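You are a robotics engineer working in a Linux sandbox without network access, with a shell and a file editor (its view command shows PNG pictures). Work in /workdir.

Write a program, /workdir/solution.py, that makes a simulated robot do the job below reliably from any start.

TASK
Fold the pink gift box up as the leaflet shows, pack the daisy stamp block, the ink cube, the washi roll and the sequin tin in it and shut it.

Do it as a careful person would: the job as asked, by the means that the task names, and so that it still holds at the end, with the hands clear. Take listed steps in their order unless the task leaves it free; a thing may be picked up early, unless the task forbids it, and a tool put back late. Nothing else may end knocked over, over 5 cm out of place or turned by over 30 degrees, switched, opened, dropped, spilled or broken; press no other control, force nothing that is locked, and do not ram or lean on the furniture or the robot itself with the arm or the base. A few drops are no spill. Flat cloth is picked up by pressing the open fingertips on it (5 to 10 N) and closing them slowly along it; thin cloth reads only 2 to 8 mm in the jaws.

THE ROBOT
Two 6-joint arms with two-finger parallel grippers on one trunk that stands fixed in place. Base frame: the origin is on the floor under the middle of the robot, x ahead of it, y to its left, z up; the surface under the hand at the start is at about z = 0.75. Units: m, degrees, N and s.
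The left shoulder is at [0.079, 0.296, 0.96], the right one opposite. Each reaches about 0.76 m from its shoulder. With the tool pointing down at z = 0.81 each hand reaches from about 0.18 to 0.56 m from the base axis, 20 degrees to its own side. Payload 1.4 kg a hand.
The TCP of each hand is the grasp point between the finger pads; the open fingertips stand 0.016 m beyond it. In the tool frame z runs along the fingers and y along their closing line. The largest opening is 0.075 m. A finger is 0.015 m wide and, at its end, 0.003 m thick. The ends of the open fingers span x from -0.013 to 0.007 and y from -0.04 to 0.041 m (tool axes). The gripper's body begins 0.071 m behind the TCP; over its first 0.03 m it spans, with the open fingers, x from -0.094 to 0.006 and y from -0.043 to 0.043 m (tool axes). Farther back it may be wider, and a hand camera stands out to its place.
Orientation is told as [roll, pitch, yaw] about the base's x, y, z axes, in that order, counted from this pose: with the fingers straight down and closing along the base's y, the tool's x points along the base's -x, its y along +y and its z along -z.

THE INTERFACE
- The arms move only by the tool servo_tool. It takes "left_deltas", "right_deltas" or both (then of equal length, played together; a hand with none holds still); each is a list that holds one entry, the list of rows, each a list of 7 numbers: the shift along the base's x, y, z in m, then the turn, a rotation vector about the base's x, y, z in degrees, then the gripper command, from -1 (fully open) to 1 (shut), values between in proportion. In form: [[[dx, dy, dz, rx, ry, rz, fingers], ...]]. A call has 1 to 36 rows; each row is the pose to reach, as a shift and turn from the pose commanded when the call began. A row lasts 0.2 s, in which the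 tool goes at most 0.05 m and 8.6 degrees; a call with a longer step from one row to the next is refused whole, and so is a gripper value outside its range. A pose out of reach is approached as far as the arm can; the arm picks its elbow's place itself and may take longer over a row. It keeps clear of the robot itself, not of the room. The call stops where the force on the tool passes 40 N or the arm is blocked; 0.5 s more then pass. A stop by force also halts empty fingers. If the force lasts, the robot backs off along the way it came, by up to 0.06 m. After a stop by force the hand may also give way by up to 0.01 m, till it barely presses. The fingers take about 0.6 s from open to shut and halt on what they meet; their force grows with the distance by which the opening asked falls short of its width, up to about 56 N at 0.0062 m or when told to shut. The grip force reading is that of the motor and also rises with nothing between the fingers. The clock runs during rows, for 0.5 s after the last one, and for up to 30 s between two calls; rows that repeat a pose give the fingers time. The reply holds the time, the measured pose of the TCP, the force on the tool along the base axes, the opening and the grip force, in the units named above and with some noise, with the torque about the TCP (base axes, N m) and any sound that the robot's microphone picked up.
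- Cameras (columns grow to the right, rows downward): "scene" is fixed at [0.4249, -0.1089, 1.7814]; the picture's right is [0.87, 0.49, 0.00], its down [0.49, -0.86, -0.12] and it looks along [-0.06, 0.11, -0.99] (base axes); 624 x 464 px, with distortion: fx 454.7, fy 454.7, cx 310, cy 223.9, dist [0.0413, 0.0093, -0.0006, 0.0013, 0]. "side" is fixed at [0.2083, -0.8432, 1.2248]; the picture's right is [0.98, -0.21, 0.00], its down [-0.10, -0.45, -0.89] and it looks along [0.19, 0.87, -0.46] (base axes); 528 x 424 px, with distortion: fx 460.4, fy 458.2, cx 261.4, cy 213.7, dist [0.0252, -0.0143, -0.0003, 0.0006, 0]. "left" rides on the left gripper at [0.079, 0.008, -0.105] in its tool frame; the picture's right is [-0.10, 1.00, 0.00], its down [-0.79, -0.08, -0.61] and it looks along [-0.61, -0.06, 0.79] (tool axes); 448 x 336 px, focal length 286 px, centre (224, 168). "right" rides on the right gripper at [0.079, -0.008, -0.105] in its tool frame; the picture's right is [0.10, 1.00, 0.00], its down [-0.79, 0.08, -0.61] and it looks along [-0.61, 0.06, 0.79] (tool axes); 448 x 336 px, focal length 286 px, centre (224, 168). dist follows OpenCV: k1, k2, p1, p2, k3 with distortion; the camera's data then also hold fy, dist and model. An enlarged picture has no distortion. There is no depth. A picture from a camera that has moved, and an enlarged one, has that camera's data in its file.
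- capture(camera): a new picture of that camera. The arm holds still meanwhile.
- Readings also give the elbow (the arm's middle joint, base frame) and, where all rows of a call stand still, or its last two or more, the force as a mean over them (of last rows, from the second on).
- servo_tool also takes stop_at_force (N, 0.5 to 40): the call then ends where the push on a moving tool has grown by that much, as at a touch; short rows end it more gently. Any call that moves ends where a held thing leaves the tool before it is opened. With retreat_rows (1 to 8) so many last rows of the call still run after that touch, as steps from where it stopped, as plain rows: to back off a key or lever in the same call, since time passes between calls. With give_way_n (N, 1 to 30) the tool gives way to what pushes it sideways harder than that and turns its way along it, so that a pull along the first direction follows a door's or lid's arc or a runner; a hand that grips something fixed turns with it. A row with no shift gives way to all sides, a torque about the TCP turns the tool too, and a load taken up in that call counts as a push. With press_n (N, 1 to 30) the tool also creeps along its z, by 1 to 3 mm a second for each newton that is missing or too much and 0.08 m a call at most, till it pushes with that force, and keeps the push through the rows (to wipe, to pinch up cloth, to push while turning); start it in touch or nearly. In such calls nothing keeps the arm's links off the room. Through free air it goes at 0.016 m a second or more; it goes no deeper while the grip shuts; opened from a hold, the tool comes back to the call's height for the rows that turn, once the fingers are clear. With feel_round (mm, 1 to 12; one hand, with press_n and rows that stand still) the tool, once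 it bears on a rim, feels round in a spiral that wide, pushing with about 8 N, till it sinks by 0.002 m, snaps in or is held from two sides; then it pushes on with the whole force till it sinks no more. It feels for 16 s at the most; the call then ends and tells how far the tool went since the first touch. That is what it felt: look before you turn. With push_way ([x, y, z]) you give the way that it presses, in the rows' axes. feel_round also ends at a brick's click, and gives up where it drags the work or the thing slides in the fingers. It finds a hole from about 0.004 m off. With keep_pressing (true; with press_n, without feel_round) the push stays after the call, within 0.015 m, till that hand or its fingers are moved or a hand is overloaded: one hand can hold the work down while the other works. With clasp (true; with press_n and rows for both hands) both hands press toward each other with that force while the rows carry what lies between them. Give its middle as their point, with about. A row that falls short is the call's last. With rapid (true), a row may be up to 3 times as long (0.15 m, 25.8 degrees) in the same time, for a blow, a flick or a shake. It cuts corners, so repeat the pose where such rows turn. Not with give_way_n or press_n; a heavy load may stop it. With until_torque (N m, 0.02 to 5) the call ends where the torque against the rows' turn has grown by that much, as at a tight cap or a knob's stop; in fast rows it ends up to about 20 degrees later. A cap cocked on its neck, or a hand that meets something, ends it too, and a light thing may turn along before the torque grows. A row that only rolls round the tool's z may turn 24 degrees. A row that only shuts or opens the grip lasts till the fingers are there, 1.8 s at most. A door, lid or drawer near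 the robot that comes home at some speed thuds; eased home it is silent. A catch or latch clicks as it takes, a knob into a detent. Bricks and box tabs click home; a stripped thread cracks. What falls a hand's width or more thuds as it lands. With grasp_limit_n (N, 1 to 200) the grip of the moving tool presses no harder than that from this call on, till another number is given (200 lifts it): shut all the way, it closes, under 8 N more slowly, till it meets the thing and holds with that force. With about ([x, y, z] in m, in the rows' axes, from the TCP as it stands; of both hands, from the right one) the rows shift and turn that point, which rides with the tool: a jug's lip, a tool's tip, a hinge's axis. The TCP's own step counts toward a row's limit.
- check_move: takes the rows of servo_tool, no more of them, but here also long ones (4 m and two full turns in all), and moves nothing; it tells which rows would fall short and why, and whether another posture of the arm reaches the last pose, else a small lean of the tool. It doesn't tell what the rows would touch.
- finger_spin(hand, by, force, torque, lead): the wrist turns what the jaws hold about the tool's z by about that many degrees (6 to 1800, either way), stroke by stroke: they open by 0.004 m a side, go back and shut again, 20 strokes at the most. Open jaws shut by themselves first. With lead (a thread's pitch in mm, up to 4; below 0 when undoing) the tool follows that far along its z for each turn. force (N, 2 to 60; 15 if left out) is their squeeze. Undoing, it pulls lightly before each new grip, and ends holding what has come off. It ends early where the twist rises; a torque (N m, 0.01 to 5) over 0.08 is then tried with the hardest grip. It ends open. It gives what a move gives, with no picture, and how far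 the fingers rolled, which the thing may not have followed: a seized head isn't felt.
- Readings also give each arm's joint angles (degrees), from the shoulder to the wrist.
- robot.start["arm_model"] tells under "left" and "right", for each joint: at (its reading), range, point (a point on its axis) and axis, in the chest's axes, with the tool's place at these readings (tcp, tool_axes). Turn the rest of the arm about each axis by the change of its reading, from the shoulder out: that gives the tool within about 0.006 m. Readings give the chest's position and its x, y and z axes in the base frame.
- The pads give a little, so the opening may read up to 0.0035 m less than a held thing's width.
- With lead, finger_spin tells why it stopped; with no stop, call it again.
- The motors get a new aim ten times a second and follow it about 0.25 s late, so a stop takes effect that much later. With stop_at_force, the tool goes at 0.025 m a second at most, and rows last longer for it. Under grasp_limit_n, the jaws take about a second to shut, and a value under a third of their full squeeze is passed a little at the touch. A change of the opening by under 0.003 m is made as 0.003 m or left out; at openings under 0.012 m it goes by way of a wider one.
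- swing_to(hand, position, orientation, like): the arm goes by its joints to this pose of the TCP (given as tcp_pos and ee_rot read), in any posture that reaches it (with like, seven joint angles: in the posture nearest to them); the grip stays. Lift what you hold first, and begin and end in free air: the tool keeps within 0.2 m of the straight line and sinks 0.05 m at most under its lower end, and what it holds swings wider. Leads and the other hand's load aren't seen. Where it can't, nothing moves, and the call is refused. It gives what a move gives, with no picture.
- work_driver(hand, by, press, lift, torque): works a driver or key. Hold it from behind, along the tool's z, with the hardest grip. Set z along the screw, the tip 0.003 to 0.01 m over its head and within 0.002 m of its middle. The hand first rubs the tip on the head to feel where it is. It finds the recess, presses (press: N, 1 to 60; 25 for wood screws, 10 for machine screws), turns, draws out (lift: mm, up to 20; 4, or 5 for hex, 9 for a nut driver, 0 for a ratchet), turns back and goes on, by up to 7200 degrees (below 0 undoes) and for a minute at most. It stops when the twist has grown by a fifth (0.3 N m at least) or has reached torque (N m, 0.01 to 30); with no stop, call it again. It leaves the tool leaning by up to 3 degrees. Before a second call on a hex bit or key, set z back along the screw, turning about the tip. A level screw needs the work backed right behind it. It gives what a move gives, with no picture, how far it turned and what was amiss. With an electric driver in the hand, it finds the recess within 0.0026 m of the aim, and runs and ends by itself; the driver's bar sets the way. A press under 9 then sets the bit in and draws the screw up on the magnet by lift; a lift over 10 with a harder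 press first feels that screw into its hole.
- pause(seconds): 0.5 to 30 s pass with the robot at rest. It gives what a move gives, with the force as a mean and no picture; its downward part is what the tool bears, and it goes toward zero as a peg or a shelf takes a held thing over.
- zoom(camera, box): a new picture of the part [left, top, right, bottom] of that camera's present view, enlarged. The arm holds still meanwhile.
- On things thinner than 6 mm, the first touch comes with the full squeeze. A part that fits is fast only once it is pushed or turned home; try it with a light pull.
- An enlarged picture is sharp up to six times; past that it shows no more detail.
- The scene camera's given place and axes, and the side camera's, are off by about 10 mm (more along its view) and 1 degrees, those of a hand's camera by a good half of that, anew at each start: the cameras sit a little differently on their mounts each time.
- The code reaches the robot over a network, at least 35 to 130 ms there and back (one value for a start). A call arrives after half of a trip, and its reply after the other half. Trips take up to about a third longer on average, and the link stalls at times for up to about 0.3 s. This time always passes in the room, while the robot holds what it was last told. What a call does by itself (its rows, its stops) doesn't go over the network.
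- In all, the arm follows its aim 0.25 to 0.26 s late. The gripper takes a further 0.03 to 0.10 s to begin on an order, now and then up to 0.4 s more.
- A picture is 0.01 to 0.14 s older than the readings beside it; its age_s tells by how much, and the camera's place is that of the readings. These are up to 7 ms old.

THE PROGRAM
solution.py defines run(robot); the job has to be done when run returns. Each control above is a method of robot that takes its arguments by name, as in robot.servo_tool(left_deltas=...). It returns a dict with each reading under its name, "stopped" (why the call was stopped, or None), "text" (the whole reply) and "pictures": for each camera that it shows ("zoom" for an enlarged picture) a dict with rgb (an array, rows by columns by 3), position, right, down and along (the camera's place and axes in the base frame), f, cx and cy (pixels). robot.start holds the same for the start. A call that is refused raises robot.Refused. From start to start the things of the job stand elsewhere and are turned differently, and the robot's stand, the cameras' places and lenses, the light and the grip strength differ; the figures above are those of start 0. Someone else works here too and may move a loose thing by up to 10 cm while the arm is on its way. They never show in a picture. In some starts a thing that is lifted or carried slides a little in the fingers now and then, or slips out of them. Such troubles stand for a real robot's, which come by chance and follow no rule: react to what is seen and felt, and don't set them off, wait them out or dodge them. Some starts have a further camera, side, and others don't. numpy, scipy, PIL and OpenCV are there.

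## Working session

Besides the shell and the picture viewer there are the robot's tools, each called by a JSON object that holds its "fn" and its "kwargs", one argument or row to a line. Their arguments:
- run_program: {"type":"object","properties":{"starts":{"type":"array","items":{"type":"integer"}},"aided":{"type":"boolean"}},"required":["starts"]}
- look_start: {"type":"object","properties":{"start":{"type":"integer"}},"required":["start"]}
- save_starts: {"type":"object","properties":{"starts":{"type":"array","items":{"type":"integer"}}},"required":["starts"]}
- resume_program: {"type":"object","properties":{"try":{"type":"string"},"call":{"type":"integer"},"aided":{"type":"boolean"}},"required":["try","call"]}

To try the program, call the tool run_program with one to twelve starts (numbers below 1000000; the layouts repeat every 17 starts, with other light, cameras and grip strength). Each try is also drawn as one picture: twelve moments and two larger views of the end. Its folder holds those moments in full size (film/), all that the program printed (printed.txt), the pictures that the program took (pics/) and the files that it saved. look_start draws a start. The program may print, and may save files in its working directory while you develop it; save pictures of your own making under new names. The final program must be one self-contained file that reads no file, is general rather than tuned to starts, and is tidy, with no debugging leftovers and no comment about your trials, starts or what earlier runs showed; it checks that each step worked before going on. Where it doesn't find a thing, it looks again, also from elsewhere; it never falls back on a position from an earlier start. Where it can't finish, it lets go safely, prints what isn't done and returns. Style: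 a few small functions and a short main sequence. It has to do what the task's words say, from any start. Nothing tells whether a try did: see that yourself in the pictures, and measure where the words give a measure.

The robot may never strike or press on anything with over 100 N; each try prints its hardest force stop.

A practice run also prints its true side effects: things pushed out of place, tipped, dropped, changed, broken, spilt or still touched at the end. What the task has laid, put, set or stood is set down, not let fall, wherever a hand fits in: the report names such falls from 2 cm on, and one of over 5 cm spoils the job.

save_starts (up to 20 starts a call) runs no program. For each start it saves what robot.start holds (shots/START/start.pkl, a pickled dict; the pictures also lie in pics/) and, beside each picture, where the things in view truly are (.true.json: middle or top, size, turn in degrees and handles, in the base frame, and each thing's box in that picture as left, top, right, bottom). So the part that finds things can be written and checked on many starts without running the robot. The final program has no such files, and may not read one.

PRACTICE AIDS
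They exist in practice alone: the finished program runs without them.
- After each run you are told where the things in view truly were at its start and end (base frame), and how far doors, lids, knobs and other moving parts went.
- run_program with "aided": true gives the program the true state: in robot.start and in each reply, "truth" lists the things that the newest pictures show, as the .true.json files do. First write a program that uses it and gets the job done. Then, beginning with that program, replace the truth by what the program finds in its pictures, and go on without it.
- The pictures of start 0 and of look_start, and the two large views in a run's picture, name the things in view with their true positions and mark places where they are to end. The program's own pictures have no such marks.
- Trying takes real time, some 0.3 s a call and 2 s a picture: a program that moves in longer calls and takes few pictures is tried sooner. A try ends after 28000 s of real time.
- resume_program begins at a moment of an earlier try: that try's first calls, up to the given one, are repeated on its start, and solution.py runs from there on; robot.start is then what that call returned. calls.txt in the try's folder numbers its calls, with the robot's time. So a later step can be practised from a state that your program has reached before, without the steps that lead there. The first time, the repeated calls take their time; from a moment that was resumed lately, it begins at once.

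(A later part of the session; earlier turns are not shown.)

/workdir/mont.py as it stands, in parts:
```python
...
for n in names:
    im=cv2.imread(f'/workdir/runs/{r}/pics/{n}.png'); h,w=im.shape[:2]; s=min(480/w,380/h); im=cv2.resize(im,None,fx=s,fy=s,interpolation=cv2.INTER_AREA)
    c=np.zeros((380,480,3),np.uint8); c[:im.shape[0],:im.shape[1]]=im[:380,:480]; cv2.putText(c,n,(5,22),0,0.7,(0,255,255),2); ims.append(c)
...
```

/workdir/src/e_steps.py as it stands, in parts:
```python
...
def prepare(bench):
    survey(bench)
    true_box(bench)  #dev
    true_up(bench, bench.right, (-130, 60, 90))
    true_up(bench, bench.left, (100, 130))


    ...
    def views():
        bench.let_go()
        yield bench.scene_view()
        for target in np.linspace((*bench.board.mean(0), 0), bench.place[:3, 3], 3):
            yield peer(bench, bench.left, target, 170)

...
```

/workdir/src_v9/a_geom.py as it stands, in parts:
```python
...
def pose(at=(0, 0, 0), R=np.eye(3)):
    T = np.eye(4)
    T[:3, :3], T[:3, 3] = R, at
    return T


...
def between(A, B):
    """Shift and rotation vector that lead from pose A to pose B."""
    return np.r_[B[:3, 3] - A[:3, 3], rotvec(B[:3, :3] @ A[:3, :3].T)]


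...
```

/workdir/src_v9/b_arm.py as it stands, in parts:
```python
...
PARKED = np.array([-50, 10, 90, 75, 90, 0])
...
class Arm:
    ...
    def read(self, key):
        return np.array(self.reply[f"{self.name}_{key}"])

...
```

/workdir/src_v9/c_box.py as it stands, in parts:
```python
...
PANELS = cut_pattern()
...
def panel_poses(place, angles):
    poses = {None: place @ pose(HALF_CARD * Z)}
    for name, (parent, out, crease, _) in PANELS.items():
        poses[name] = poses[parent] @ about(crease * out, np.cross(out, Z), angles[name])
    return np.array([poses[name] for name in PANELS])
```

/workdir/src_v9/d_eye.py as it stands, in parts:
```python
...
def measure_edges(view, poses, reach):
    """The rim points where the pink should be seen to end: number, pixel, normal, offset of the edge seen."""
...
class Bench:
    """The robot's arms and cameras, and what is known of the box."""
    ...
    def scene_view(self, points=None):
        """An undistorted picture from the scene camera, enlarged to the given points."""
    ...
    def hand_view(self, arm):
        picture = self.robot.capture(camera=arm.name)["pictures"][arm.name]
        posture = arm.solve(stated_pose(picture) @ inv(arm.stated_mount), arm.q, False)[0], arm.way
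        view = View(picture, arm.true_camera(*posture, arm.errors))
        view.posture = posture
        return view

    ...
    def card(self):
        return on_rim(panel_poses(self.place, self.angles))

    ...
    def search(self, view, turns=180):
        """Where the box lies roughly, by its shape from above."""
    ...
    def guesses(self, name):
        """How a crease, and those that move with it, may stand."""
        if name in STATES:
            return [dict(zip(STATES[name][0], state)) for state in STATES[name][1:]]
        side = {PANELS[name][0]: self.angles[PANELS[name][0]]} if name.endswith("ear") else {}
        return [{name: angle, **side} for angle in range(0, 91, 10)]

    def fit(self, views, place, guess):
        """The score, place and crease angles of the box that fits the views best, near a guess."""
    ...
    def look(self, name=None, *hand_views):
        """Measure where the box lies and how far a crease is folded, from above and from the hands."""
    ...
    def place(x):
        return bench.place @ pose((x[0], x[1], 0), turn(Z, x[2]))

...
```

View /workdir/v1.png

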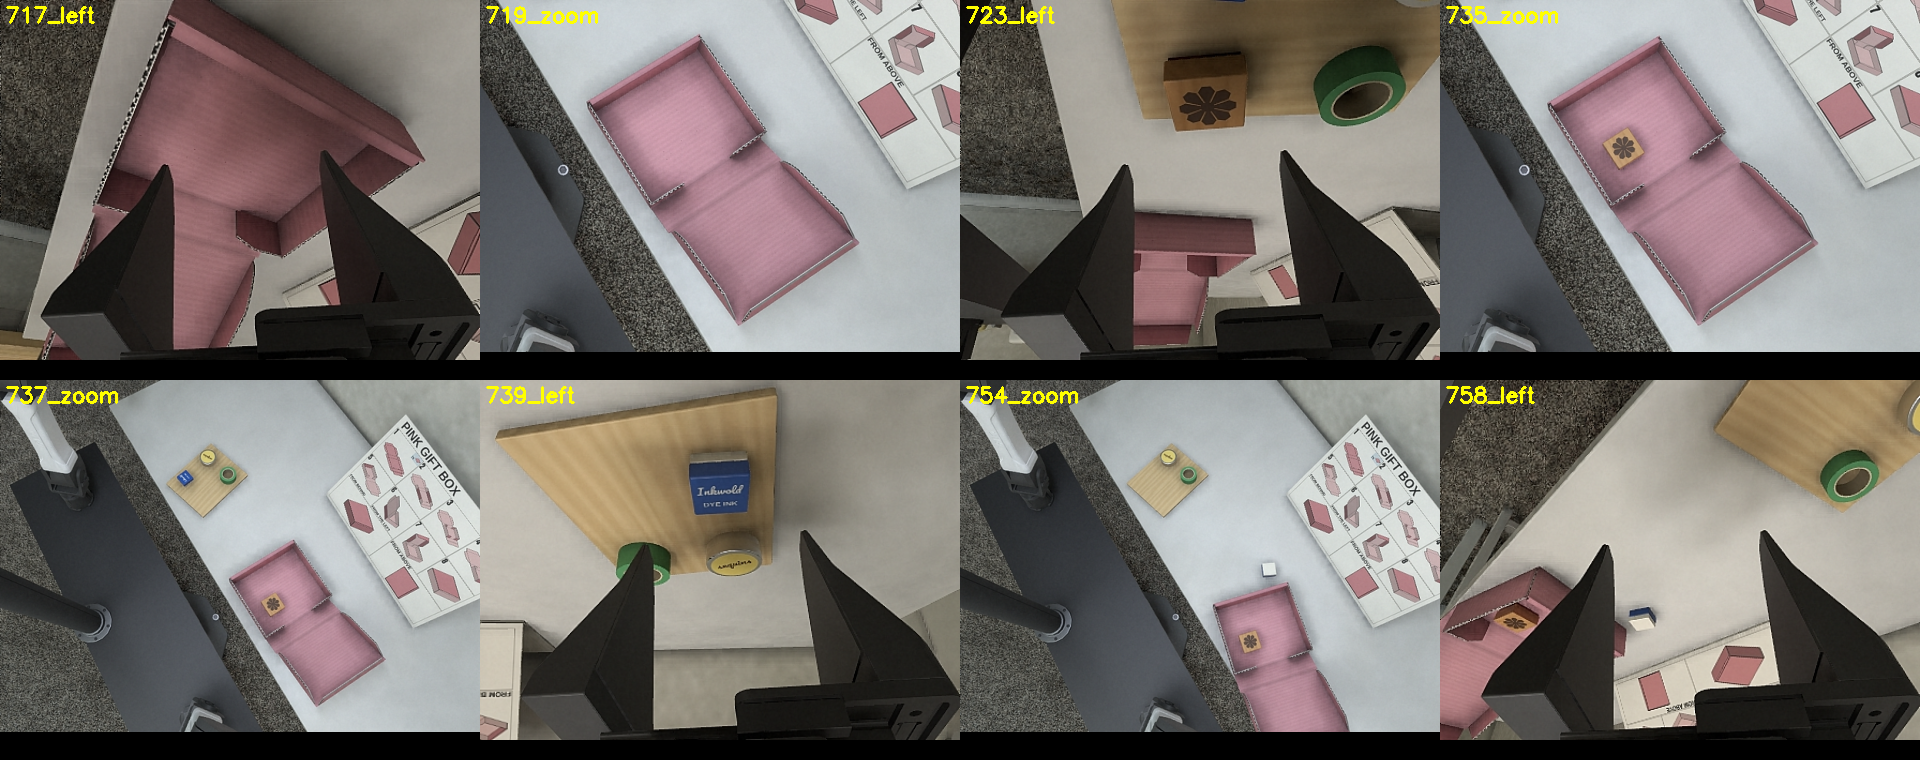

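```bash
cd /workdir; for s in 113 116; do echo == $s; grep -n "capture\|zoom\|pause\|swing" runs/124_start$s/calls.txt | tail -n 26 | awk '{printf "%s %s %s; ", $1,$2,$4}' | sed 's/[0-9]*://g'; echo; ls runs/124_start$s/pics | grep png | sort -n | tail -14 | tr '\n' ' '; echo; done; cat src/dev.py; cat mk.py
```

```text
== 113
680 1607.4 zoom; 681 1607.8 zoom; 682 1608.2 zoom; 684 1615.0 capture; 695 1640.8 zoom; 696 1641.2 zoom; 697 1641.5 zoom; 699 1648.5 capture; 702 1657.5 zoom; 704 1664.7 capture; 716 1691.8 zoom; 717 1692.1 zoom; 718 1692.5 zoom; 720 1699.1 capture; 731 1723.6 zoom; 733 1731.4 capture; 735 1738.2 zoom; 778 1822.2 pause; 784 1842.9 capture; 786 1849.1 zoom; 819 1923.9 pause; 825 1944.5 capture; 827 1950.6 zoom; 861 2023.3 pause; 866 2042.9 capture; 868 2048.9 zoom; 
764_left.png 776_zoom.png 777_zoom.png 778_zoom.png 780_left.png 791_zoom.png 793_left.png 795_zoom.png 846_left.png 848_zoom.png 888_left.png 890_zoom.png 929_left.png 932_zoom.png 
== 116
597 1426.5 zoom; 599 1433.0 capture; 611 1462.4 zoom; 612 1462.7 zoom; 613 1463.0 zoom; 615 1469.8 capture; 626 1496.3 zoom; 627 1496.6 zoom; 628 1497.0 zoom; 630 1503.0 capture; 642 1531.5 zoom; 643 1531.8 zoom; 644 1532.2 zoom; 646 1538.2 capture; 657 1563.2 zoom; 659 1571.2 capture; 661 1578.5 zoom; 704 1661.9 pause; 710 1683.3 capture; 712 1689.4 zoom; 746 1765.2 pause; 752 1786.2 capture; 754 1792.3 zoom; 789 1863.8 pause; 795 1884.4 capture; 797 1890.5 zoom; 
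686_left.png 698_zoom.png 699_zoom.png 700_zoom.png 702_left.png 714_zoom.png 716_left.png 718_zoom.png 768_left.png 770_zoom.png 811_left.png 813_zoom.png 855_left.png 857_zoom.png 
import pickle, time, base64, zlib, traceback
_log = open('log.txt', 'w'); _rows = open('rows.txt', 'w'); _t0 = time.time(); _kept = [0]; _B = []
np.set_printoptions(linewidth=220, suppress=True, precision=1)
def log(*a, **k): print(*a, file=_log, flush=True, **k)
def keep(kind, **data):
    _kept[0] += 1
    if KEEP: pickle.dump(data, open('%s_%03d.pkl' % (kind, _kept[0]), 'wb'))
def remarks(r):
    extra = [l for l in r['text'].split('\n') if not l.startswith(('time', 'left_', 'right_', 'chest', 'stops so far', 'left joints', 'right joints'))]
    if extra: log('TEXT', extra)
def short(n): return ''.join(w[0] for w in n.split()) if ' ' in n else n
def true_angles(robot):
    out = {}
    for t in robot.truth:
        if 'now' in t:
            n = t['name'].replace('pink gift box ', '').replace('right', 'near').replace('left', 'far').replace('lid ', '').replace(' wall', '').replace('wall ', '')
            out[n] = t['now']
    return out
def true_box(b):
    t = [t for t in b.robot.truth if t['name'] == 'pink gift box']
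    if not t: return None
    T = pose(world(t[0]['centre']) - 1.5 * Z, turn(Z, t[0]['yaw'] - 180))
    if not hasattr(b, 'to_mine'): b.to_mine = b.place @ inv(T)
    d = between(np.eye(4), inv(b.place) @ b.to_mine @ T)
    return np.r_[d[[0, 1, 2, 5]], t[0]['tilt']].round().astype(int)
def cheat(b):
    b.robot.capture(camera='scene')
    b.angles.update({k: v for k, v in true_angles(b.robot).items() if k in b.angles})
    t = [t for t in b.robot.truth if t['name'] == 'pink gift box']
    b.place = b.to_mine @ pose(world(t[0]['centre']) * [1, 1, 0], turn(Z, t[0]['yaw'] - 180)); b.place[2, 3] = 0
    log('cheat', b.place[:2, 3], rotvec(b.place[:3, :3])[2].round(), ' '.join('%s:%.0f' % (short(k), v) for k, v in b.angles.items() if abs(v) > 1))
def report(b, names, score, x):
    ta = true_angles(b.robot); off = true_box(b)
    log('  look#%d' % _kept[0], b.place[:2, 3].round(), round(rotvec(b.place[:3, :3])[2], 1), 'sc', int(score), 'off', off, ' '.join('%s %.0f(%s)' % (short(n), b.angles[n], ta.get(n, '?')) for n in names), '#cam', x.round(1) if len(x) and (abs(x) / CAMERA_SPREAD[6:6 + len(x)]).max() > 1.5 else '')
    if off is not None:
        if norm(off[:2]) > 6 or abs(off[3]) > 3: log('WRONG place')
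        for n in names:
            if abs(ta.get(n, b.angles[n]) - b.angles[n]) > (3 if b.angles[n] > 60 or ta.get(n, 0) > 60 else 7): log('WRONG', n)
def show(b, arm, tag='', half=0, cam='side', at=None):
    b = _B[0]; p = arm.at(); F = arm.frame[:3, :3].T
    if half and PICS:
        c = b.robot.cams.get(cam) or b.robot.cams['scene']; cam = cam if cam in b.robot.cams else 'scene'
        d = apply(inv(stated_pose(c)), apply(arm.frame, p + 10 * Z if at is None else at)); x, y = d[:2] / d[2] * c['f'] + [c['cx'], c['cy']]; w = half / d[2] * c['f']; H, W = c['shape']
        try: b.robot.zoom(camera=cam, box=[int(max(0, x - w)), int(max(0, y - w * H / W)), int(min(W, x + w)), int(min(H, y + w * H / W))]); _kept[0] += 1; cv2.imwrite('s_%03d.png' % _kept[0], cv2.putText(b.robot.last['pictures']['zoom']['rgb'][..., ::-1].copy(), str(tag), (5, 35), 0, 1.2, (0, 255, 255), 2))
        except b.robot.Refused as e: log(e)
    log(tag, arm.name[0], p.round().astype(int), 'e', (p - arm.aim()[:3, 3]).round().astype(int), 'F', (F @ arm.read('ft_force')).round().astype(int), 'Ty%.1f' % (F @ arm.read('torque'))[1], 'o%.0f/%.0f' % (arm.opening(), arm.read('grasp_force')),
        'box', true_box(b), ' '.join('%s:%.0f' % (short(k), v) for k, v in sorted(true_angles(b.robot).items()) if abs(v - b.robot.shown.get(k, 0)) > 0.9))
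    b.robot.shown.update({k: v for k, v in true_angles(b.robot).items() if abs(v - b.robot.shown.get(k, 0)) > 0.9})
class Spy:
    def __init__(s, robot):
        s.r = robot; s.start = robot.start; s.Refused = robot.Refused; s.n = 0; s.truth = robot.start.get('truth', []); s.shown = {}
        s.cams = {k: {**{a: b for a, b in v.items() if a != 'rgb'}, 'shape': v['rgb'].shape[:2]} for k, v in robot.start.get('pictures', {}).items()}
    def __getattr__(s, k):
        def f(**a):
            s.n += 1; prev = s.__dict__.get('last', {}); s.last = getattr(s.r, k)(**a)
            if k == 'servo_tool':
                h = 'left' if 'left_deltas' in a else 'right'
                print(s.n, h, s.last['time'], s.last['stopped'], '\n', np.array(a[h + '_deltas'][0]) * [1e3, 1e3, 1e3, 1, 1, 1, 1], '\n', *[s.last[h + '_' + x] for x in ('tcp_pos', 'ee_rot', 'joint angles', 'ft_force')], file=_rows, flush=True)
            pass; s.truth = s.last.get('truth') or s.truth; s.time = s.last.get('time', s.__dict__.get('time', 0)); return s.last
        return f
def save(b, i):
    arm = lambda a: {**a.__dict__, 'robot': None, 'other': None, 'reply': {k: v for k, v in a.reply.items() if k.startswith(('left', 'right'))}}
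    d = {**b.__dict__, 'robot': (b.robot.n, b.robot.cams), 'left': arm(b.left), 'right': arm(b.right), 'scene': {**b.scene, 'rgb': 0 * b.scene['rgb']}}
    open('ck_%d.txt' % i, 'w').write('%d\n' % b.robot.n + base64.b64encode(zlib.compress(pickle.dumps(d))).decode())
def run(robot):
    robot = Spy(robot)
    if STATE:
        now = robot.pause(seconds=0.5)['time']
        d = pickle.loads(zlib.decompress(base64.b64decode(STATE[min(STATE, key=lambda t: abs(t - now))]))); b = Bench.__new__(Bench); b.__dict__.update(d); robot.n, robot.cams = d['robot']; robot.n += 1; b.robot = robot
        for h in ('left', 'right'): a = Arm.__new__(Arm); a.__dict__.update(d[h]); a.robot = robot; a.low[2] = 38; setattr(b, h, a); a.__dict__.setdefault('at_rest', [(a.command, 1 - a.gap / 37.5)]); a.__dict__.setdefault('squeeze', 25)
        b.left.other, b.right.other = b.right, b.left; b.left.reply = b.right.reply = robot.start if 'left_tcp_pos' in robot.start else b.left.reply
    else: b = Bench(robot)
    _B[:] = [b]
    for i, step in list(enumerate(STEPS.values()))[FIRST:LAST + 1]:
        name = step.__name__
        try: step(b)
        except Exception as e: log('FAILED', name, repr(e), re.sub(r'[ ~^]{6,}', ' ', traceback.format_exc())[-500:] if not isinstance(e, Stuck) else ''); b.let_go(); break
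        save(b, i + 1); log('== done', i, name, 'call', robot.n, 'sim', round(robot.time), 'real', round(time.time() - _t0))
#!/usr/bin/env python3
"""mk.py first last [run]  : dev build ; mk.py final"""
import sys,glob,os
src=''.join(open(f).read() for f in sorted(glob.glob('/workdir/src/[a-z]_*.py')))
if sys.argv[1]=='final':
    src=''.join(l for l in src.splitlines(True) if not l.rstrip().endswith('#dev'))
else:
    a,b=int(sys.argv[1]),int(sys.argv[2]); state=''
    if a:
        import re
        state={}
        for p in sys.argv[3:]:
            d=glob.glob(f'/workdir/runs/{p}*')[0]; n,st=open(f'{d}/ck_{a}.txt').read().split('\n'); print('resume',os.path.basename(d),n)
            state[int(re.search(r'== done %d .* sim (\d+)'%(a-1),open(d+'/log.txt').read())[1])]=st
    src+=f"\nCHEAT={os.environ.get('CHEAT',0)}\nFIRST,LAST,STATE,PICS,KEEP={a},{b},{state!r},{os.environ.get('PICS',1)},{os.environ.get('KEEP',1)}\n"+open('/workdir/src/dev.py').read()
if os.environ.get('EXP'): src+=open('/workdir/exp.py').read()+'\nSTEPS=dict.fromkeys(range(FIRST+1),exp)\n'
compile(src,'solution.py','exec'); open('/workdir/solution.py','w').write(src)
```

```bash
cd /workdir && cat > mont2.py <<'E'
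import cv2,numpy as np,sys
ims=[]
for n in sys.argv[1:]:
    r,n=n.split(':')
    im=cv2.imread(f'/workdir/runs/{r}/pics/{n}.png'); h,w=im.shape[:2]; s=min(640/w,480/h); im=cv2.resize(im,None,fx=s,fy=s,interpolation=cv2.INTER_CUBIC)
    c=np.zeros((480,640,3),np.uint8); c[:im.shape[0],:im.shape[1]]=im[:480,:640]; cv2.putText(c,r[-3:]+' '+n,(5,22),0,0.7,(0,255,255),2); ims.append(c)
while len(ims)%3: ims.append(0*ims[0])
cv2.imwrite('/workdir/v1.png',np.vstack([np.hstack(ims[i:i+3]) for i in range(0,len(ims),3)]))
E
python3 - 124_start113:846_left 124_start113:888_left 124_start113:929_left 124_start116:768_left 124_start116:855_left 124_start116:857_zoom < mont2.py; cat runs/124_start116/pics/855_left.json; cat src/c_box.py
```

```text
{"position": [0.2829, 0.0719, 0.949], "right": [0.8165, 0.5773, -0.0036], "down": [0.3454, -0.4835, 0.8043], "along": [0.4625, -0.6581, -0.5942], "f": 286.0, "cx": 224.0, "cy": 168.0, "age_s": 0.041}

# ---------------------------------------------------------------- the box
# In the box's frame x points to the side that is far from the robot, y to the front wall.

def mirrored(half):
    return half + [(-x, y) for x, y in half[::-1]]


def cut_pattern():
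    """Each panel's parent, the way it sticks out, its crease's place that way, its outline."""
    panels = {
        "base": (None, Y, 0, mirrored([(96.5, -86.5), (96.5, 86.5)])),
        "front": ("base", Y, 86.5, mirrored([(97.7, 86.5), (97.7, 134.7)])),
        "top": ("front", Y, 134.7, mirrored([(93.5, 134.7), (93.5, 141.3)])),
        "inner": ("top", Y, 141.3, mirrored([(93.5, 141.3), (91, 186.5), (70, 186.5),
                                             (70, 189.3), (36, 189.3), (36, 186.5)])),
        "back": ("base", -Y, 86.5, mirrored([(96.5, -134.7), (96.5, -86.5)])),
        "lid": ("back", -Y, 134.7, mirrored([(92.3, -297.5), (92.3, -134.7)])),
        "flap": ("lid", -Y, 297.5, mirrored([(76, -336.5), (87.5, -297.5)])),
    }
    for s, which in ((1, "far"), (-1, "near")):
        side = f"{which} side"
        for name, parent, out, crease, outline in (
                ("side", "base", s * X, 96.5, [(96.5, -83.3), (144.5, -83.3), (144.5, 83.3), (96.5, 83.3)]),
                ("front ear", side, Y, 83.3,
                 [(99.5, 83.3), (142.6, 83.3), (142.6, 122), (133, 142.3), (99.5, 142.3)]),
                ("back ear", side, -Y, 83.3,
                 [(99.5, -138.3), (133, -138.3), (142.6, -119), (142.6, -83.3), (99.5, -83.3)]),
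                ("wing", "lid", s * X, 92.3, [(92.3, -290), (132, -274.5), (132, -184), (125, -170),
                                              (116, -156), (105, -145.5), (92.3, -140)])):
            panels[f"{which} {name}"] = (parent, out, crease, [(s * x, y) for x, y in outline][::s])
    return panels


PANELS = cut_pattern()
SLOTS = [[(a, 77.5), (a, 81.7), (b, 81.7), (b, 77.5)] for a, b in ((35, 71.2), (-71.2, -35))]
HALF_CARD = 1.5


def inside(outline, points):
    a = np.array(outline)
    d, y = np.roll(a, -1, 0) - a, points[:, 1, None] - a[:, 1]
    crossed = ((y < 0) != (y < d[:, 1])) & (points[:, 0, None] < a[:, 0] + y * d[:, 0] / (d[:, 1] + 1e-9))
    return crossed.sum(1) % 2 == 1


def rim_points():
    """Points round all panels: place, outward normal, panel number, whether the edge is cut, and face.

    Face 1 is the one that a camera sees; cut edges have a rim on the other face, -1, as well.
    """
    outlines = [panel[3] for panel in PANELS.values()]
    found = []
    for number, outline in [*enumerate(outlines), *((0, slot) for slot in SLOTS)]:
        corners = np.c_[outline, np.zeros(len(outline))]
        for a, edge in zip(corners, np.roll(corners, -1, 0) - corners):
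            n, normal = int(norm(edge) / 4), np.cross(edge, Z) / norm(edge)
            found += [(a + edge * (k + 0.5) / n, normal, number, face) for k in range(n) for face in (1, -1)]
    points, normals, numbers, faces = map(np.array, zip(*found))
    cut = sum(inside(outline, points + 0.2 * normals).astype(int) for outline in outlines + SLOTS) != 1
    return (column[cut | (faces > 0)] for column in (points, normals, numbers, cut, faces))


RIM, RIM_NORMAL, RIM_PANEL, RIM_CUT, RIM_FACE = rim_points()


def panel_poses(place, angles):
    poses = {None: place @ pose(HALF_CARD * Z)}
    for name, (parent, out, crease, _) in PANELS.items():
        poses[name] = poses[parent] @ about(crease * out, np.cross(out, Z), angles[name])
    return np.array([poses[name] for name in PANELS])
```

View /workdir/v1.png

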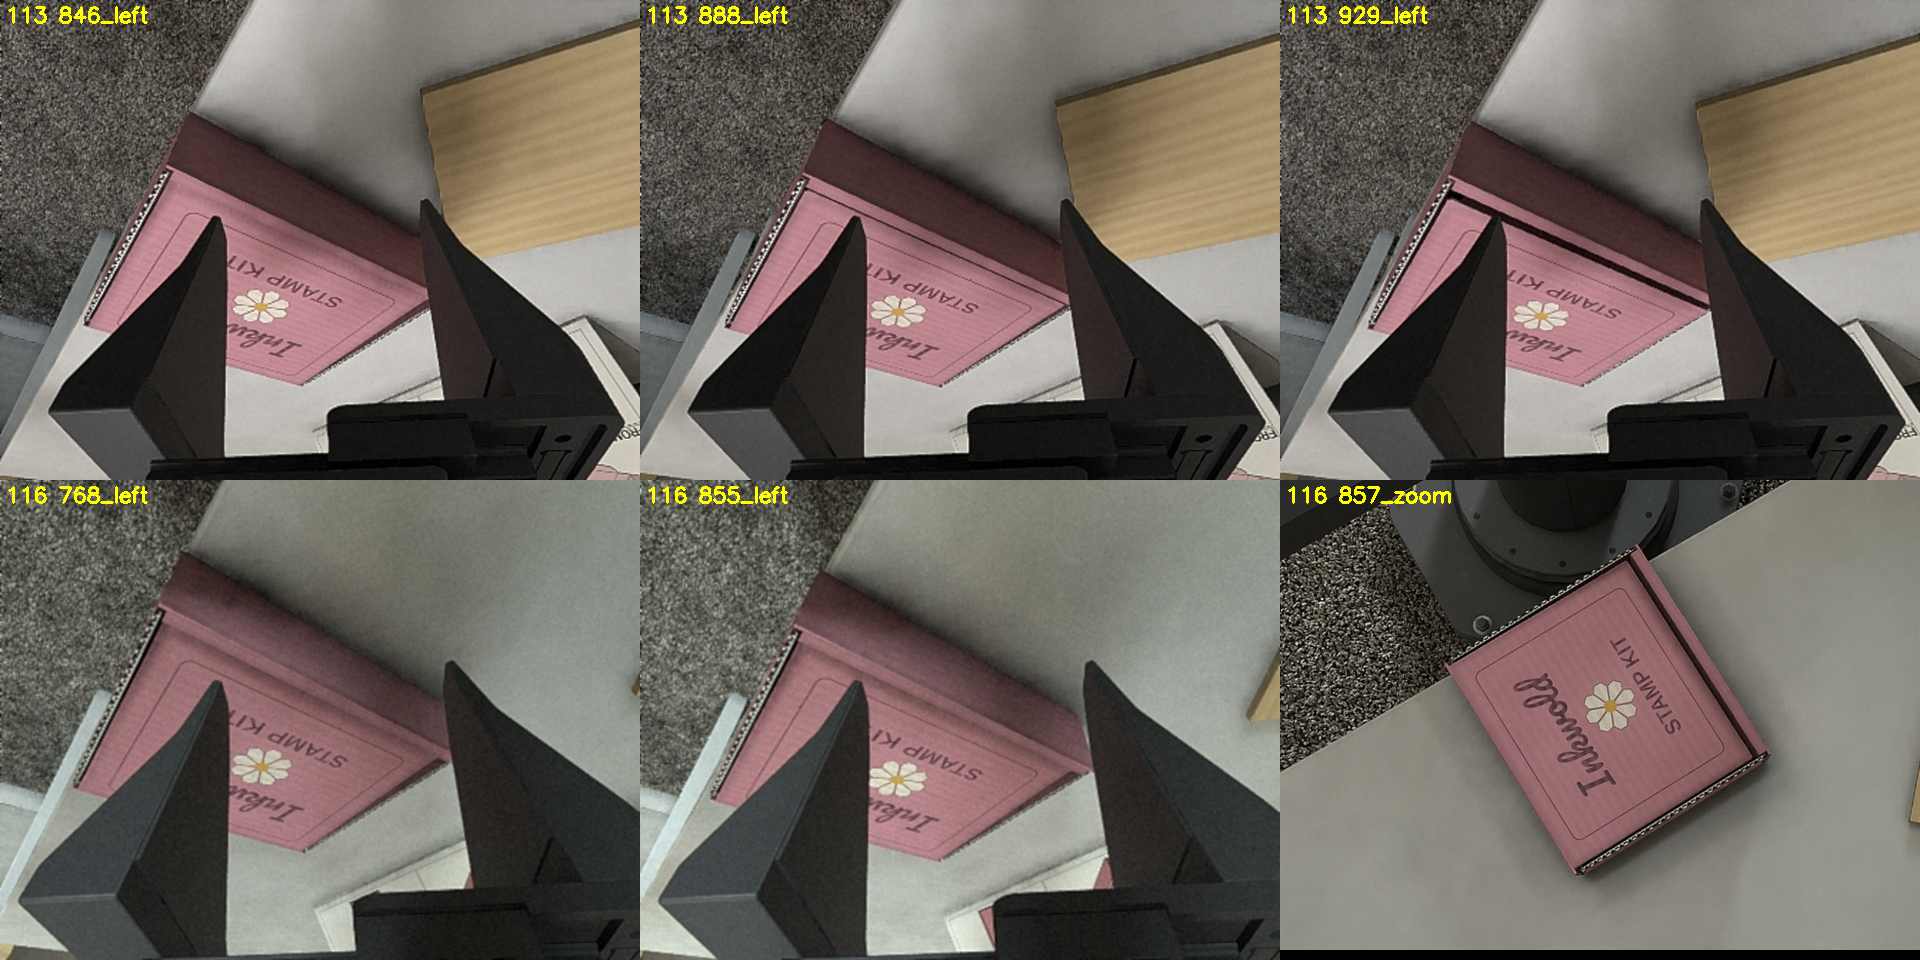

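{"fn": "save_starts", "kwargs": {
  "starts": [106,107,108,109,110,111,112,113,114,115,116,117]
}}

```text
shots/106: start.pkl, pics/000_scene.true.json, pics/000_right.true.json, pics/000_left.true.json, pics/000_side.true.json
shots/107: start.pkl, pics/000_scene.true.json, pics/000_right.true.json, pics/000_left.true.json, pics/000_side.true.json
shots/108: start.pkl, pics/000_scene.true.json, pics/000_right.true.json, pics/000_left.true.json, pics/000_side.true.json
shots/109: start.pkl, pics/000_scene.true.json, pics/000_right.true.json, pics/000_left.true.json, pics/000_side.true.json
shots/110: start.pkl, pics/000_scene.true.json, pics/000_right.true.json, pics/000_left.true.json, pics/000_side.true.json
shots/111: start.pkl, pics/000_scene.true.json, pics/000_right.true.json, pics/000_left.true.json, pics/000_side.true.json
shots/112: start.pkl, pics/000_scene.true.json, pics/000_right.true.json, pics/000_left.true.json, pics/000_side.true.json
shots/113: start.pkl, pics/000_scene.true.json, pics/000_right.true.json, pics/000_left.true.json, pics/000_side.true.json
shots/114: start.pkl, pics/000_scene.true.json, pics/000_right.true.json, pics/000_left.true.json, pics/000_side.true.json
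shots/115: start.pkl, pics/000_scene.true.json, pics/000_right.true.json, pics/000_left.true.json, pics/000_side.true.json
shots/116: start.pkl, pics/000_scene.true.json, pics/000_right.true.json, pics/000_left.true.json, pics/000_side.true.json
shots/117: start.pkl, pics/000_scene.true.json, pics/000_right.true.json, pics/000_left.true.json, pics/000_side.true.json
```

```bash
cd /workdir && cat > replay.py <<'E'
import pickle,json,glob,cv2,numpy as np,sys
src=''.join(l for f in sorted(glob.glob('/workdir/src/[a-z]_*.py')) for l in open(f) if not l.rstrip().endswith('#dev'))
exec(src)
def load(f):
    d=json.load(open(f[:-4]+'.json')); d['rgb']=cv2.imread(f)[...,::-1].copy(); return d
class Rep:
    class Refused(Exception): pass
    def __init__(s,run):
        s.dir=glob.glob(f'/workdir/runs/{run}')[0]; n=s.dir.split('start')[-1]
        s.start=pickle.load(open(f'/workdir/shots/{n}/start.pkl','rb'))
        s.f={k:[f for f in sorted(glob.glob(f'{s.dir}/pics/*_{k}.png'),key=num) if num(f)>0] for k in ('zoom','left','right')}
    def zoom(s,**k): return {'pictures':{'zoom':load(s.f['zoom'].pop(0))}}
    def capture(s,camera): return {'pictures':{camera:load(s.f[camera].pop(0))}}
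    def servo_tool(s,**k): return {**s.start,'text':'','stopped':None}
def num(f): return int(f.split('/')[-1].split('_')[0])
def prepared(run):
    r=Rep(run); b=Bench(r); prepare(b); return b
E
cat > t1.py <<'E'
exec(open('/workdir/replay.py').read())
from multiprocessing import Pool
def job(s):
    b=prepared(f'124_start{s}'); r=b.robot
    pickle.dump(dict(fix=b.scene_fix,l=(b.left.errors,b.left.mount),r=(b.right.errors,b.right.mount),edge=b.edge,far=b.far,board=b.board),open(f'{r.dir}/cal.pkl','wb'))
    return s,b.edge,b.far,b.place[:2,3].round(),num(r.f['left'][0])
with Pool(6) as p: print(*p.map(job,range(106,118)),sep='\n')
E
nproc; time OMP_NUM_THREADS=1 OPENBLAS_NUM_THREADS=1 python3 - < t1.py
```

```text
2
(106, np.int64(236), np.float64(612.1347344935688), array([ 420., -205.]), 293)
(107, np.int64(296), np.float64(640.7148310993679), array([ 482., -218.]), 305)
(108, np.int64(192), np.float64(577.5659164522098), array([ 402., -121.]), 288)
(109, np.int64(212), np.float64(600.2876489809822), array([ 442., -116.]), 283)
(110, np.int64(172), np.float64(512.5883659609223), array([ 367., -227.]), 341)
(111, np.int64(192), np.float64(535.5015017266173), array([ 387., -148.]), 307)
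(112, np.int64(268), np.float64(642.9269802332371), array([ 491., -141.]), 312)
(113, np.int64(280), np.float64(632.4926677808646), array([ 469., -299.]), 375)
(114, np.int64(244), np.float64(596.1176312302129), array([ 422., -185.]), 278)
(115, np.int64(264), np.float64(627.4422138926312), array([462., -92.]), 288)
(116, np.int64(300), np.float64(674.7302844769101), array([ 508., -154.]), 328)
(117, np.int64(188), np.float64(572.7047564614742), array([ 405., -153.]), 267)
real	1m10.618s
user	2m17.614s
sys	0m0.956s
```

```bash
cd /workdir && cat >> replay.py <<'E'
def restored(run):
    r=Rep(run); b=Bench(r); c=pickle.load(open(f'{r.dir}/cal.pkl','rb'))
    b.scene_fix=c['fix']; b.left.errors,b.left.mount=c['l']; b.right.errors,b.right.mount=c['r']; b.edge,b.far,b.board=c['edge'],c['far'],c['board']
    b.left.q=b.right.q=PARKED.astype(float)
    b.angles.update({n:89.5 for n in PANELS if 'side' in n or 'ear' in n[-3:]}); b.angles.update({'front':89.4,'top':88,'inner':91,'near wing':93,'far wing':93,'flap':72,'back':33,'lid':0}); b.angles['base']=0
    b.place=pose((390,-140,0)); return b
def views_at(b,l,z):
    r=b.robot; r.f['left']=[f'{r.dir}/pics/{l}_left.png']; r.f['zoom']=[f'{r.dir}/pics/{z}_zoom.png']*3
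    b.left.q=b.left.home.copy(); hv=b.hand_view(b.left); b.left.q=PARKED.astype(float); return hv
def overlay(b,view,place,angles,s=1):
    poses=inv(view.camera)@panel_poses(place,{**b.angles,**angles}); sh,px,nm,off=measure_edges(view,poses,3)
    im=view.rgb[...,::-1].copy(); im[view.clear<0.5]//=3; im=cv2.resize(im,None,fx=s,fy=s)
    for p,o in zip(px,off): cv2.circle(im,tuple(np.int32(p*s).tolist()),2,(0,255,0) if abs(o)<2.5 else (0,0,255),-1)
    c=np.zeros((520,640,3),np.uint8); k=min(640/im.shape[1],520/im.shape[0]); im=cv2.resize(im,None,fx=k,fy=k); c[:im.shape[0],:im.shape[1]]=im[:520,:640]; return c
E
cat > t2.py <<'E'
exec(open('/workdir/replay.py').read())
rows=[]
for s,a,c in ((113,(793,795),(846,848)),(116,(716,718),(768,770))):
    b=restored(f'124_start{s}'); b.look('back',views_at(b,*a)); print(s,b.place[:2,3].round(),b.angles['back'])
    hv=views_at(b,*c); views=[b.scene_view(b.card()),hv]
    found=b.search(views[0],32); print('found',between(b.place,found).round())
    fits=[]
    for place in (b.place,found):
        for g in b.guesses('lid'):
            f=b.fit(views,place,g); fits.append(f); print(tuple(g.values()),round(f[0]),between(b.place,f[1])[[0,1,5]].round(),[round(v) for v in f[2].values()],end=' | ')
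        print()
    best=max(fits,key=lambda f:f[0])
    rows.append(np.hstack([overlay(b,views[0],*fits[0][1:]),overlay(b,views[1],*fits[0][1:],1.4),overlay(b,views[1],*best[1:],1.4)]))
cv2.imwrite('v1.png',np.vstack(rows))
E
OMP_NUM_THREADS=1 python3 - < t2.py
```

```text
113 [ 377. -146.] 32.62557630987381
found [-81. 150.   0.   0.   0.  28.]
(94, 88, 86) 53 [0. 9. 1.] [96, 83, 86] | (86, 89, 90) 52 [0. 8. 1.] [96, 84, 90] | (75, 89, 80) 54 [0. 8. 1.] [95, 84, 80] | (0, 35, 70) -45 [0. 9. 1.] [0, 34, 70] | (0, 60, 70) -46 [0. 9. 1.] [0, 60, 70] | (0, 85, 70) -12 [0. 9. 1.] [-3, 83, 70] | (20, 35, 70) -52 [0. 9. 1.] [20, 35, 70] | (20, 60, 70) -37 [0. 9. 1.] [20, 60, 70] | (20, 85, 70) 28 [0. 9. 1.] [20, 87, 70] | (40, 35, 70) -39 [0. 9. 1.] [40, 35, 70] | (40, 60, 70) -9 [0. 9. 1.] [39, 59, 70] | (40, 85, 70) 27 [0. 9. 1.] [41, 87, 70] | (60, 35, 70) -10 [0. 9. 1.] [59, 32, 71] | (60, 60, 70) 59 [1. 8. 1.] [67, 86, 77] | (60, 85, 70) 43 [0. 9. 1.] [62, 86, 72] | 
(94, 88, 86) -57 [-89. 145.  22.] [94, 88, 86] | (86, 89, 90) -54 [-89. 149.  20.] [86, 89, 90] | (75, 89, 80) -53 [-88. 146.  22.] [75, 89, 80] | (0, 35, 70) -98 [-65. 141.  25.] [3, 38, 72] | (0, 60, 70) -89 [-71. 146.  32.] [-2, 62, 71] | (0, 85, 70) -71 [-79. 142.  23.] [5, 77, 69] | (20, 35, 70) -96 [-63. 149.  25.] [22, 36, 70] | (20, 60, 70) -75 [-82. 138.  28.] [16, 66, 70] | (20, 85, 70) -51 [-85. 145.  23.] [20, 87, 70] | (40, 35, 70) -84 [-65. 141.  26.] [43, 38, 70] | (40, 60, 70) -63 [-83. 143.  23.] [40, 60, 70] | (40, 85, 70) -76 [-86. 145.  23.] [40, 86, 70] | (60, 35, 70) -70 [-72. 138.  30.] [56, 37, 70] | (60, 60, 70) -71 [-82. 146.  21.] [61, 61, 70] | (60, 85, 70) -55 [-93. 141.  25.] [60, 88, 70] | 
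116 [ 395. -154.] 34.30514075465399
found [-87. 138.   0.   0.   0.  28.]
(94, 88, 86) 12 [-0. 12.  2.] [95, 84, 86] | (86, 89, 90) 12 [-0. 12.  2.] [95, 85, 90] | (75, 89, 80) 9 [ 1. 12.  2.] [96, 85, 80] | (0, 35, 70) -64 [ 1. 12.  1.] [0, 35, 70] | (0, 60, 70) -66 [ 1. 13.  1.] [0, 60, 70] | (0, 85, 70) -28 [ 1. 12.  1.] [-5, 86, 69] | (20, 35, 70) -69 [ 1. 13.  1.] [20, 35, 70] | (20, 60, 70) -54 [ 1. 12.  1.] [20, 60, 70] | (20, 85, 70) 8 [ 1. 13.  2.] [20, 87, 70] | (40, 35, 70) -63 [ 1. 12.  1.] [40, 35, 70] | (40, 60, 70) -26 [ 1. 12.  1.] [40, 60, 70] | (40, 85, 70) 1 [ 1. 13.  2.] [40, 87, 70] | (60, 35, 70) -32 [ 1. 12.  2.] [59, 33, 70] | (60, 60, 70) -9 [ 1. 16.  2.] [60, 82, 70] | (60, 85, 70) 16 [ 1. 13.  2.] [59, 87, 68] | 
(94, 88, 86) -59 [-92. 137.  27.] [94, 90, 86] | (86, 89, 90) -58 [-93. 137.  27.] [86, 90, 90] | (75, 89, 80) -56 [-92. 137.  27.] [75, 89, 80] | (0, 35, 70) -101 [-88. 131.  31.] [1, 35, 68] | (0, 60, 70) -88 [-96. 135.  27.] [-2, 59, 69] | (0, 85, 70) -61 [-93. 135.  27.] [2, 81, 66] | (20, 35, 70) -88 [-90. 122.  35.] [25, 31, 77] | (20, 60, 70) -62 [-98. 141.  29.] [16, 66, 69] | (20, 85, 70) -50 [-94. 140.  26.] [20, 88, 70] | (40, 35, 70) -70 [-95. 136.  27.] [42, 39, 70] | (40, 60, 70) -74 [-76. 139.  25.] [37, 57, 70] | (40, 85, 70) -41 [-95. 138.  27.] [41, 88, 70] | (60, 35, 70) -69 [-81. 137.  26.] [56, 38, 70] | (60, 60, 70) -82 [-79. 137.  26.] [60, 60, 70] | (60, 85, 70) -55 [-95. 138.  28.] [60, 87, 70] | 
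```

View /workdir/v1.png

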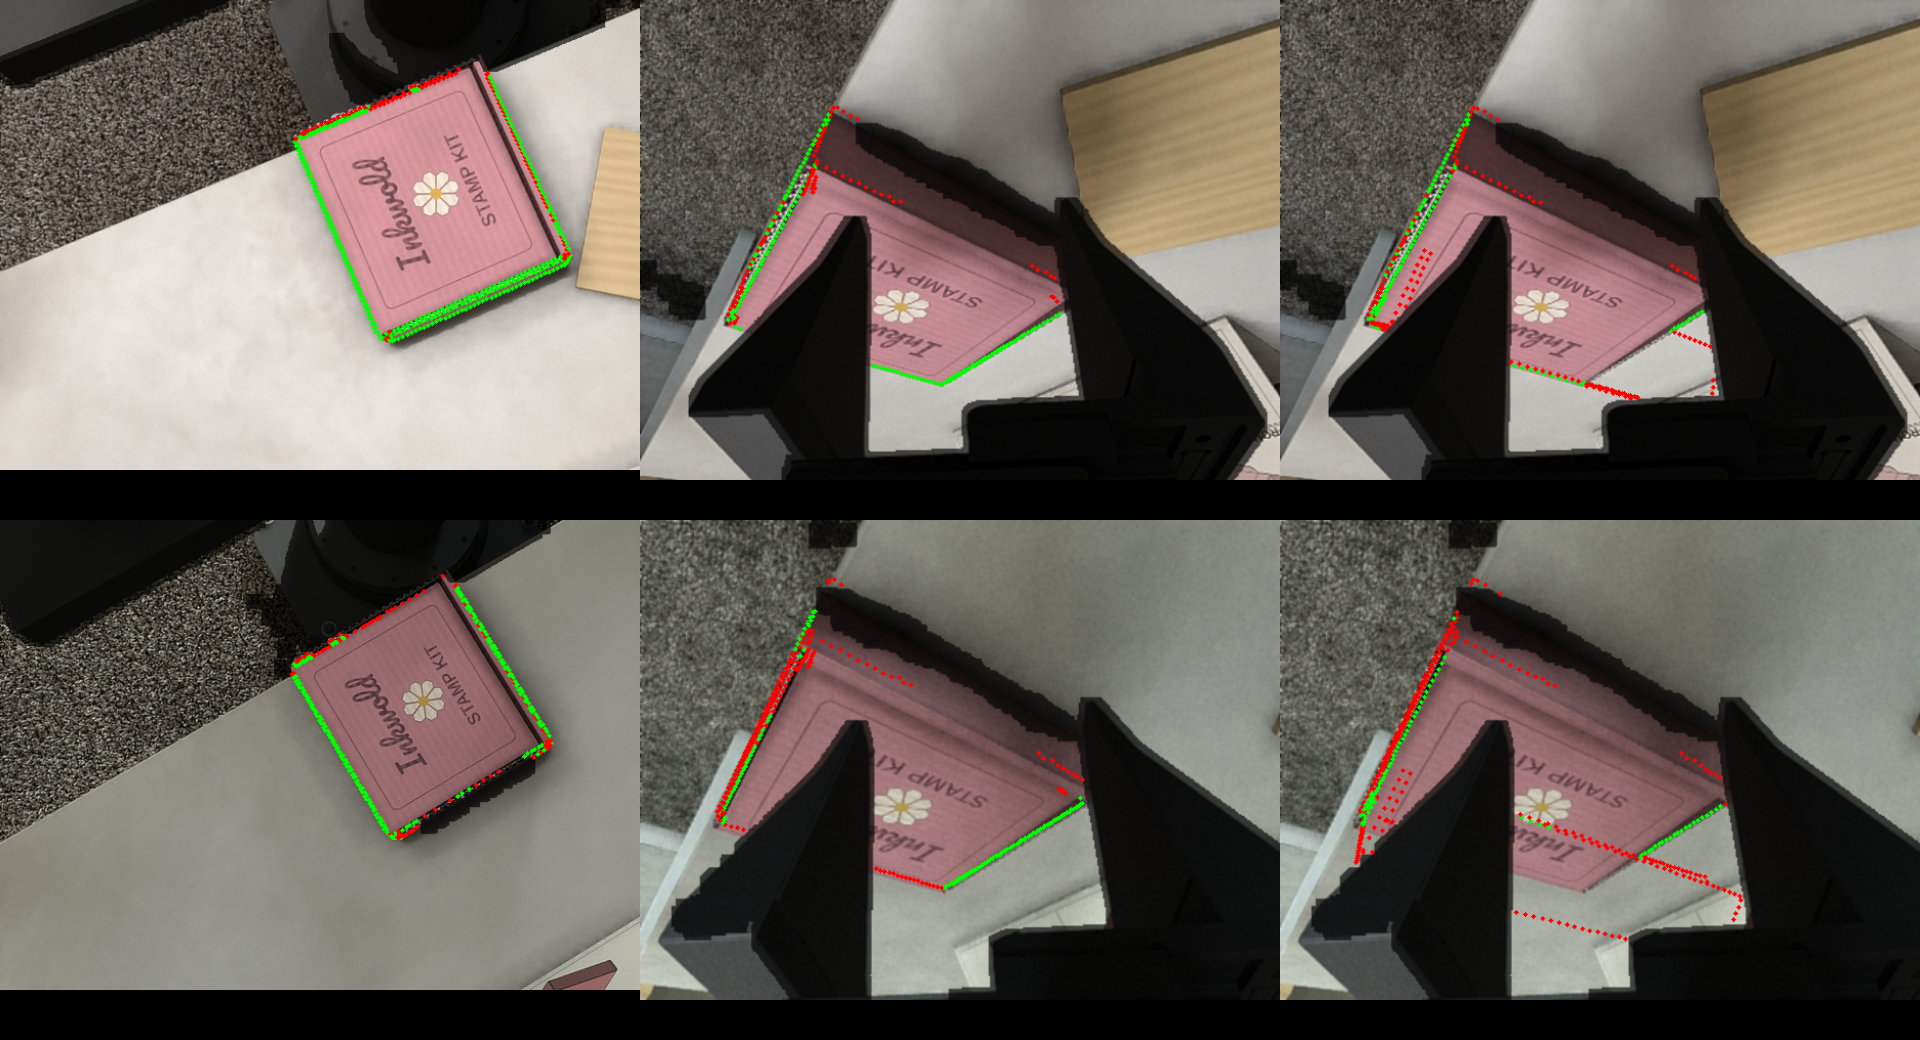

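```bash
cd /workdir && cat > solution.py <<'E'
def run(robot):
    print({k: robot.start.get(k) for k in ("time", "left_tcp_pos", "left_opening", "left_ft_force", "stopped")})
    r = robot.capture(camera="scene")
    robot.capture(camera="left")
    print([(t["name"], t["centre"], t.get("yaw")) for t in r["truth"] if t["name"] in ("pink gift box", "ink cube")])
E
```

```text
(no output)
```

{"fn": "resume_program", "kwargs": {
  "try": "124_start112",
  "call": 687,
  "aided": true
}}

```text
start 112: the program ran to its end; ended at 1585 s after 2 calls; force stops 0; side effects: kit ink is still touched; picture: runs/126_start112/film.png
truly, at the start (base frame, m): pink gift box middle [0.477, -0.131, 0.751], turned 176.0 degrees; daisy stamp block middle [0.346, 0.18, 0.768], turned 109.0 degrees; pink gift box inside top [0.477, -0.133, 0.753], turned 176.0 degrees; ink cube middle [0.326, 0.258, 0.768], turned 99.0 degrees; washi roll middle [0.433, 0.203, 0.768], turned -75.0 degrees; sequin tin middle [0.413, 0.281, 0.767], turned 115.0 degrees; pink gift box right side middle [0.357, -0.123, 0.751], turned to 0.0 degrees (shut 90.0, open 0.0); pink gift box right front ear middle [0.365, -0.011, 0.751], turned to -0.0 degrees (shut 90.0, open 0.0); order board middle [0.38, 0.231, 0.754], turned 105.0 degrees; pink gift box right back ear middle [0.349, -0.233, 0.751], turned to 0.0 degrees (shut 90.0, open 0.0); pink gift box front wall middle [0.485, -0.021, 0.751], turned to -0.0 degrees (shut 90.0, open 0.0); pink gift box wall top middle [0.487, 0.006, 0.751], turned to -0.0 degrees (shut 90.0, open 0.0); pink gift box inner wall middle [0.489, 0.033, 0.751], turned to 0.0 degrees (shut 90.0, open 0.0); pink gift box back wall middle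 [0.469, -0.242, 0.751], turned to -0.0 degrees (shut 90.0, open 0.0); pink gift box right lid wing middle [0.351, -0.342, 0.751], turned to 0.0 degrees (shut 90.0, open 0.0); pink gift box left side middle [0.597, -0.14, 0.751], turned to 0.0 degrees (shut 90.0, open 0.0)
truly, at the end (base frame, m): pink gift box middle [0.378, -0.148, 0.751], turned -180.0 degrees; daisy stamp block middle [0.342, -0.17, 0.763], turned 91.0 degrees; pink gift box inside top [0.378, -0.149, 0.753], turned -180.0 degrees; ink cube middle [0.42, 0.017, 0.811], turned 15.0 degrees; washi roll middle [0.435, 0.203, 0.768], turned -75.0 degrees; sequin tin middle [0.415, 0.28, 0.767], turned 115.0 degrees; pink gift box wall top middle [0.377, -0.064, 0.8], turned to 80.2 degrees (shut 90.0, open 0.0); pink gift box left front ear middle [0.445, -0.064, 0.776], turned to 89.6 degrees (shut 90.0, open 0.0); pink gift box front wall middle [0.377, -0.061, 0.776], turned to 89.5 degrees (shut 90.0, open 0.0); pink gift box inner wall middle [0.377, -0.068, 0.777], turned to 98.9 degrees (shut 90.0, open 0.0); pink gift box right front ear middle [0.31, -0.064, 0.776], turned to 89.6 degrees (shut 90.0, open 0.0); pink gift box left side middle [0.474, -0.147, 0.776], turned to 89.9 degrees (shut 90.0, open 0.0); pink gift box right side middle [0.281, -0.148, 0.776], turned to 88.7 degrees (shut 90.0, open 0.0); pink gift box lid flap middle [0.379, -0.407, 0.883], turned to 73.4 degrees (shut 90.0, open 0.0); order board middle [0.381, 0.23, 0.754], turned 105.0 degrees; pink gift box left back ear middle [0.448, -0.231, 0.776], turned to 88.1 degrees (shut 90.0, open 0.0)
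truly, parts that move: pink gift box right side turns from 90 (shut) to 0 (open) degrees: 0 at the start, 0 to 141.9 on the way, 88.7 at the end; pink gift box right front ear turns from 90 (shut) to 0 (open) degrees: -0 at the start, -16.3 to 147.5 on the way, 89.6 at the end; pink gift box right back ear turns from 90 (shut) to 0 (open) degrees: 0 at the start, -16.3 to 152.4 on the way, 90.4 at the end; pink gift box front wall turns from 90 (shut) to 0 (open) degrees: -0 at the start, -0.1 to 90.9 on the way, 89.5 at the end; pink gift box wall top turns from 90 (shut) to 0 (open) degrees: -0 at the start, -0 to 97.8 on the way, 80.2 at the end; pink gift box inner wall turns from 90 (shut) to 0 (open) degrees: 0 at the start, 0 to 110.5 on the way, 98.9 at the end; pink gift box back wall turns from 90 (shut) to 0 (open) degrees: -0 at the start, -0.3 to 32.7 on the way, 32.5 at the end; pink gift box right lid wing turns from 90 (shut) to 0 (open) degrees: 0 at the start, 0 to 155.3 on the way, 93 at the end
{'time': 1584.6, 'left_tcp_pos': [0.418, 0.0072, 0.8438], 'left_opening': 0.0334, 'left_ft_force': [-1.5, 0.9, 0.1], 'stopped': None}
[('pink gift box', [0.378, -0.148, 0.751], -180.0), ('ink cube', [0.421, 0.016, 0.812], 15.0)]
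```

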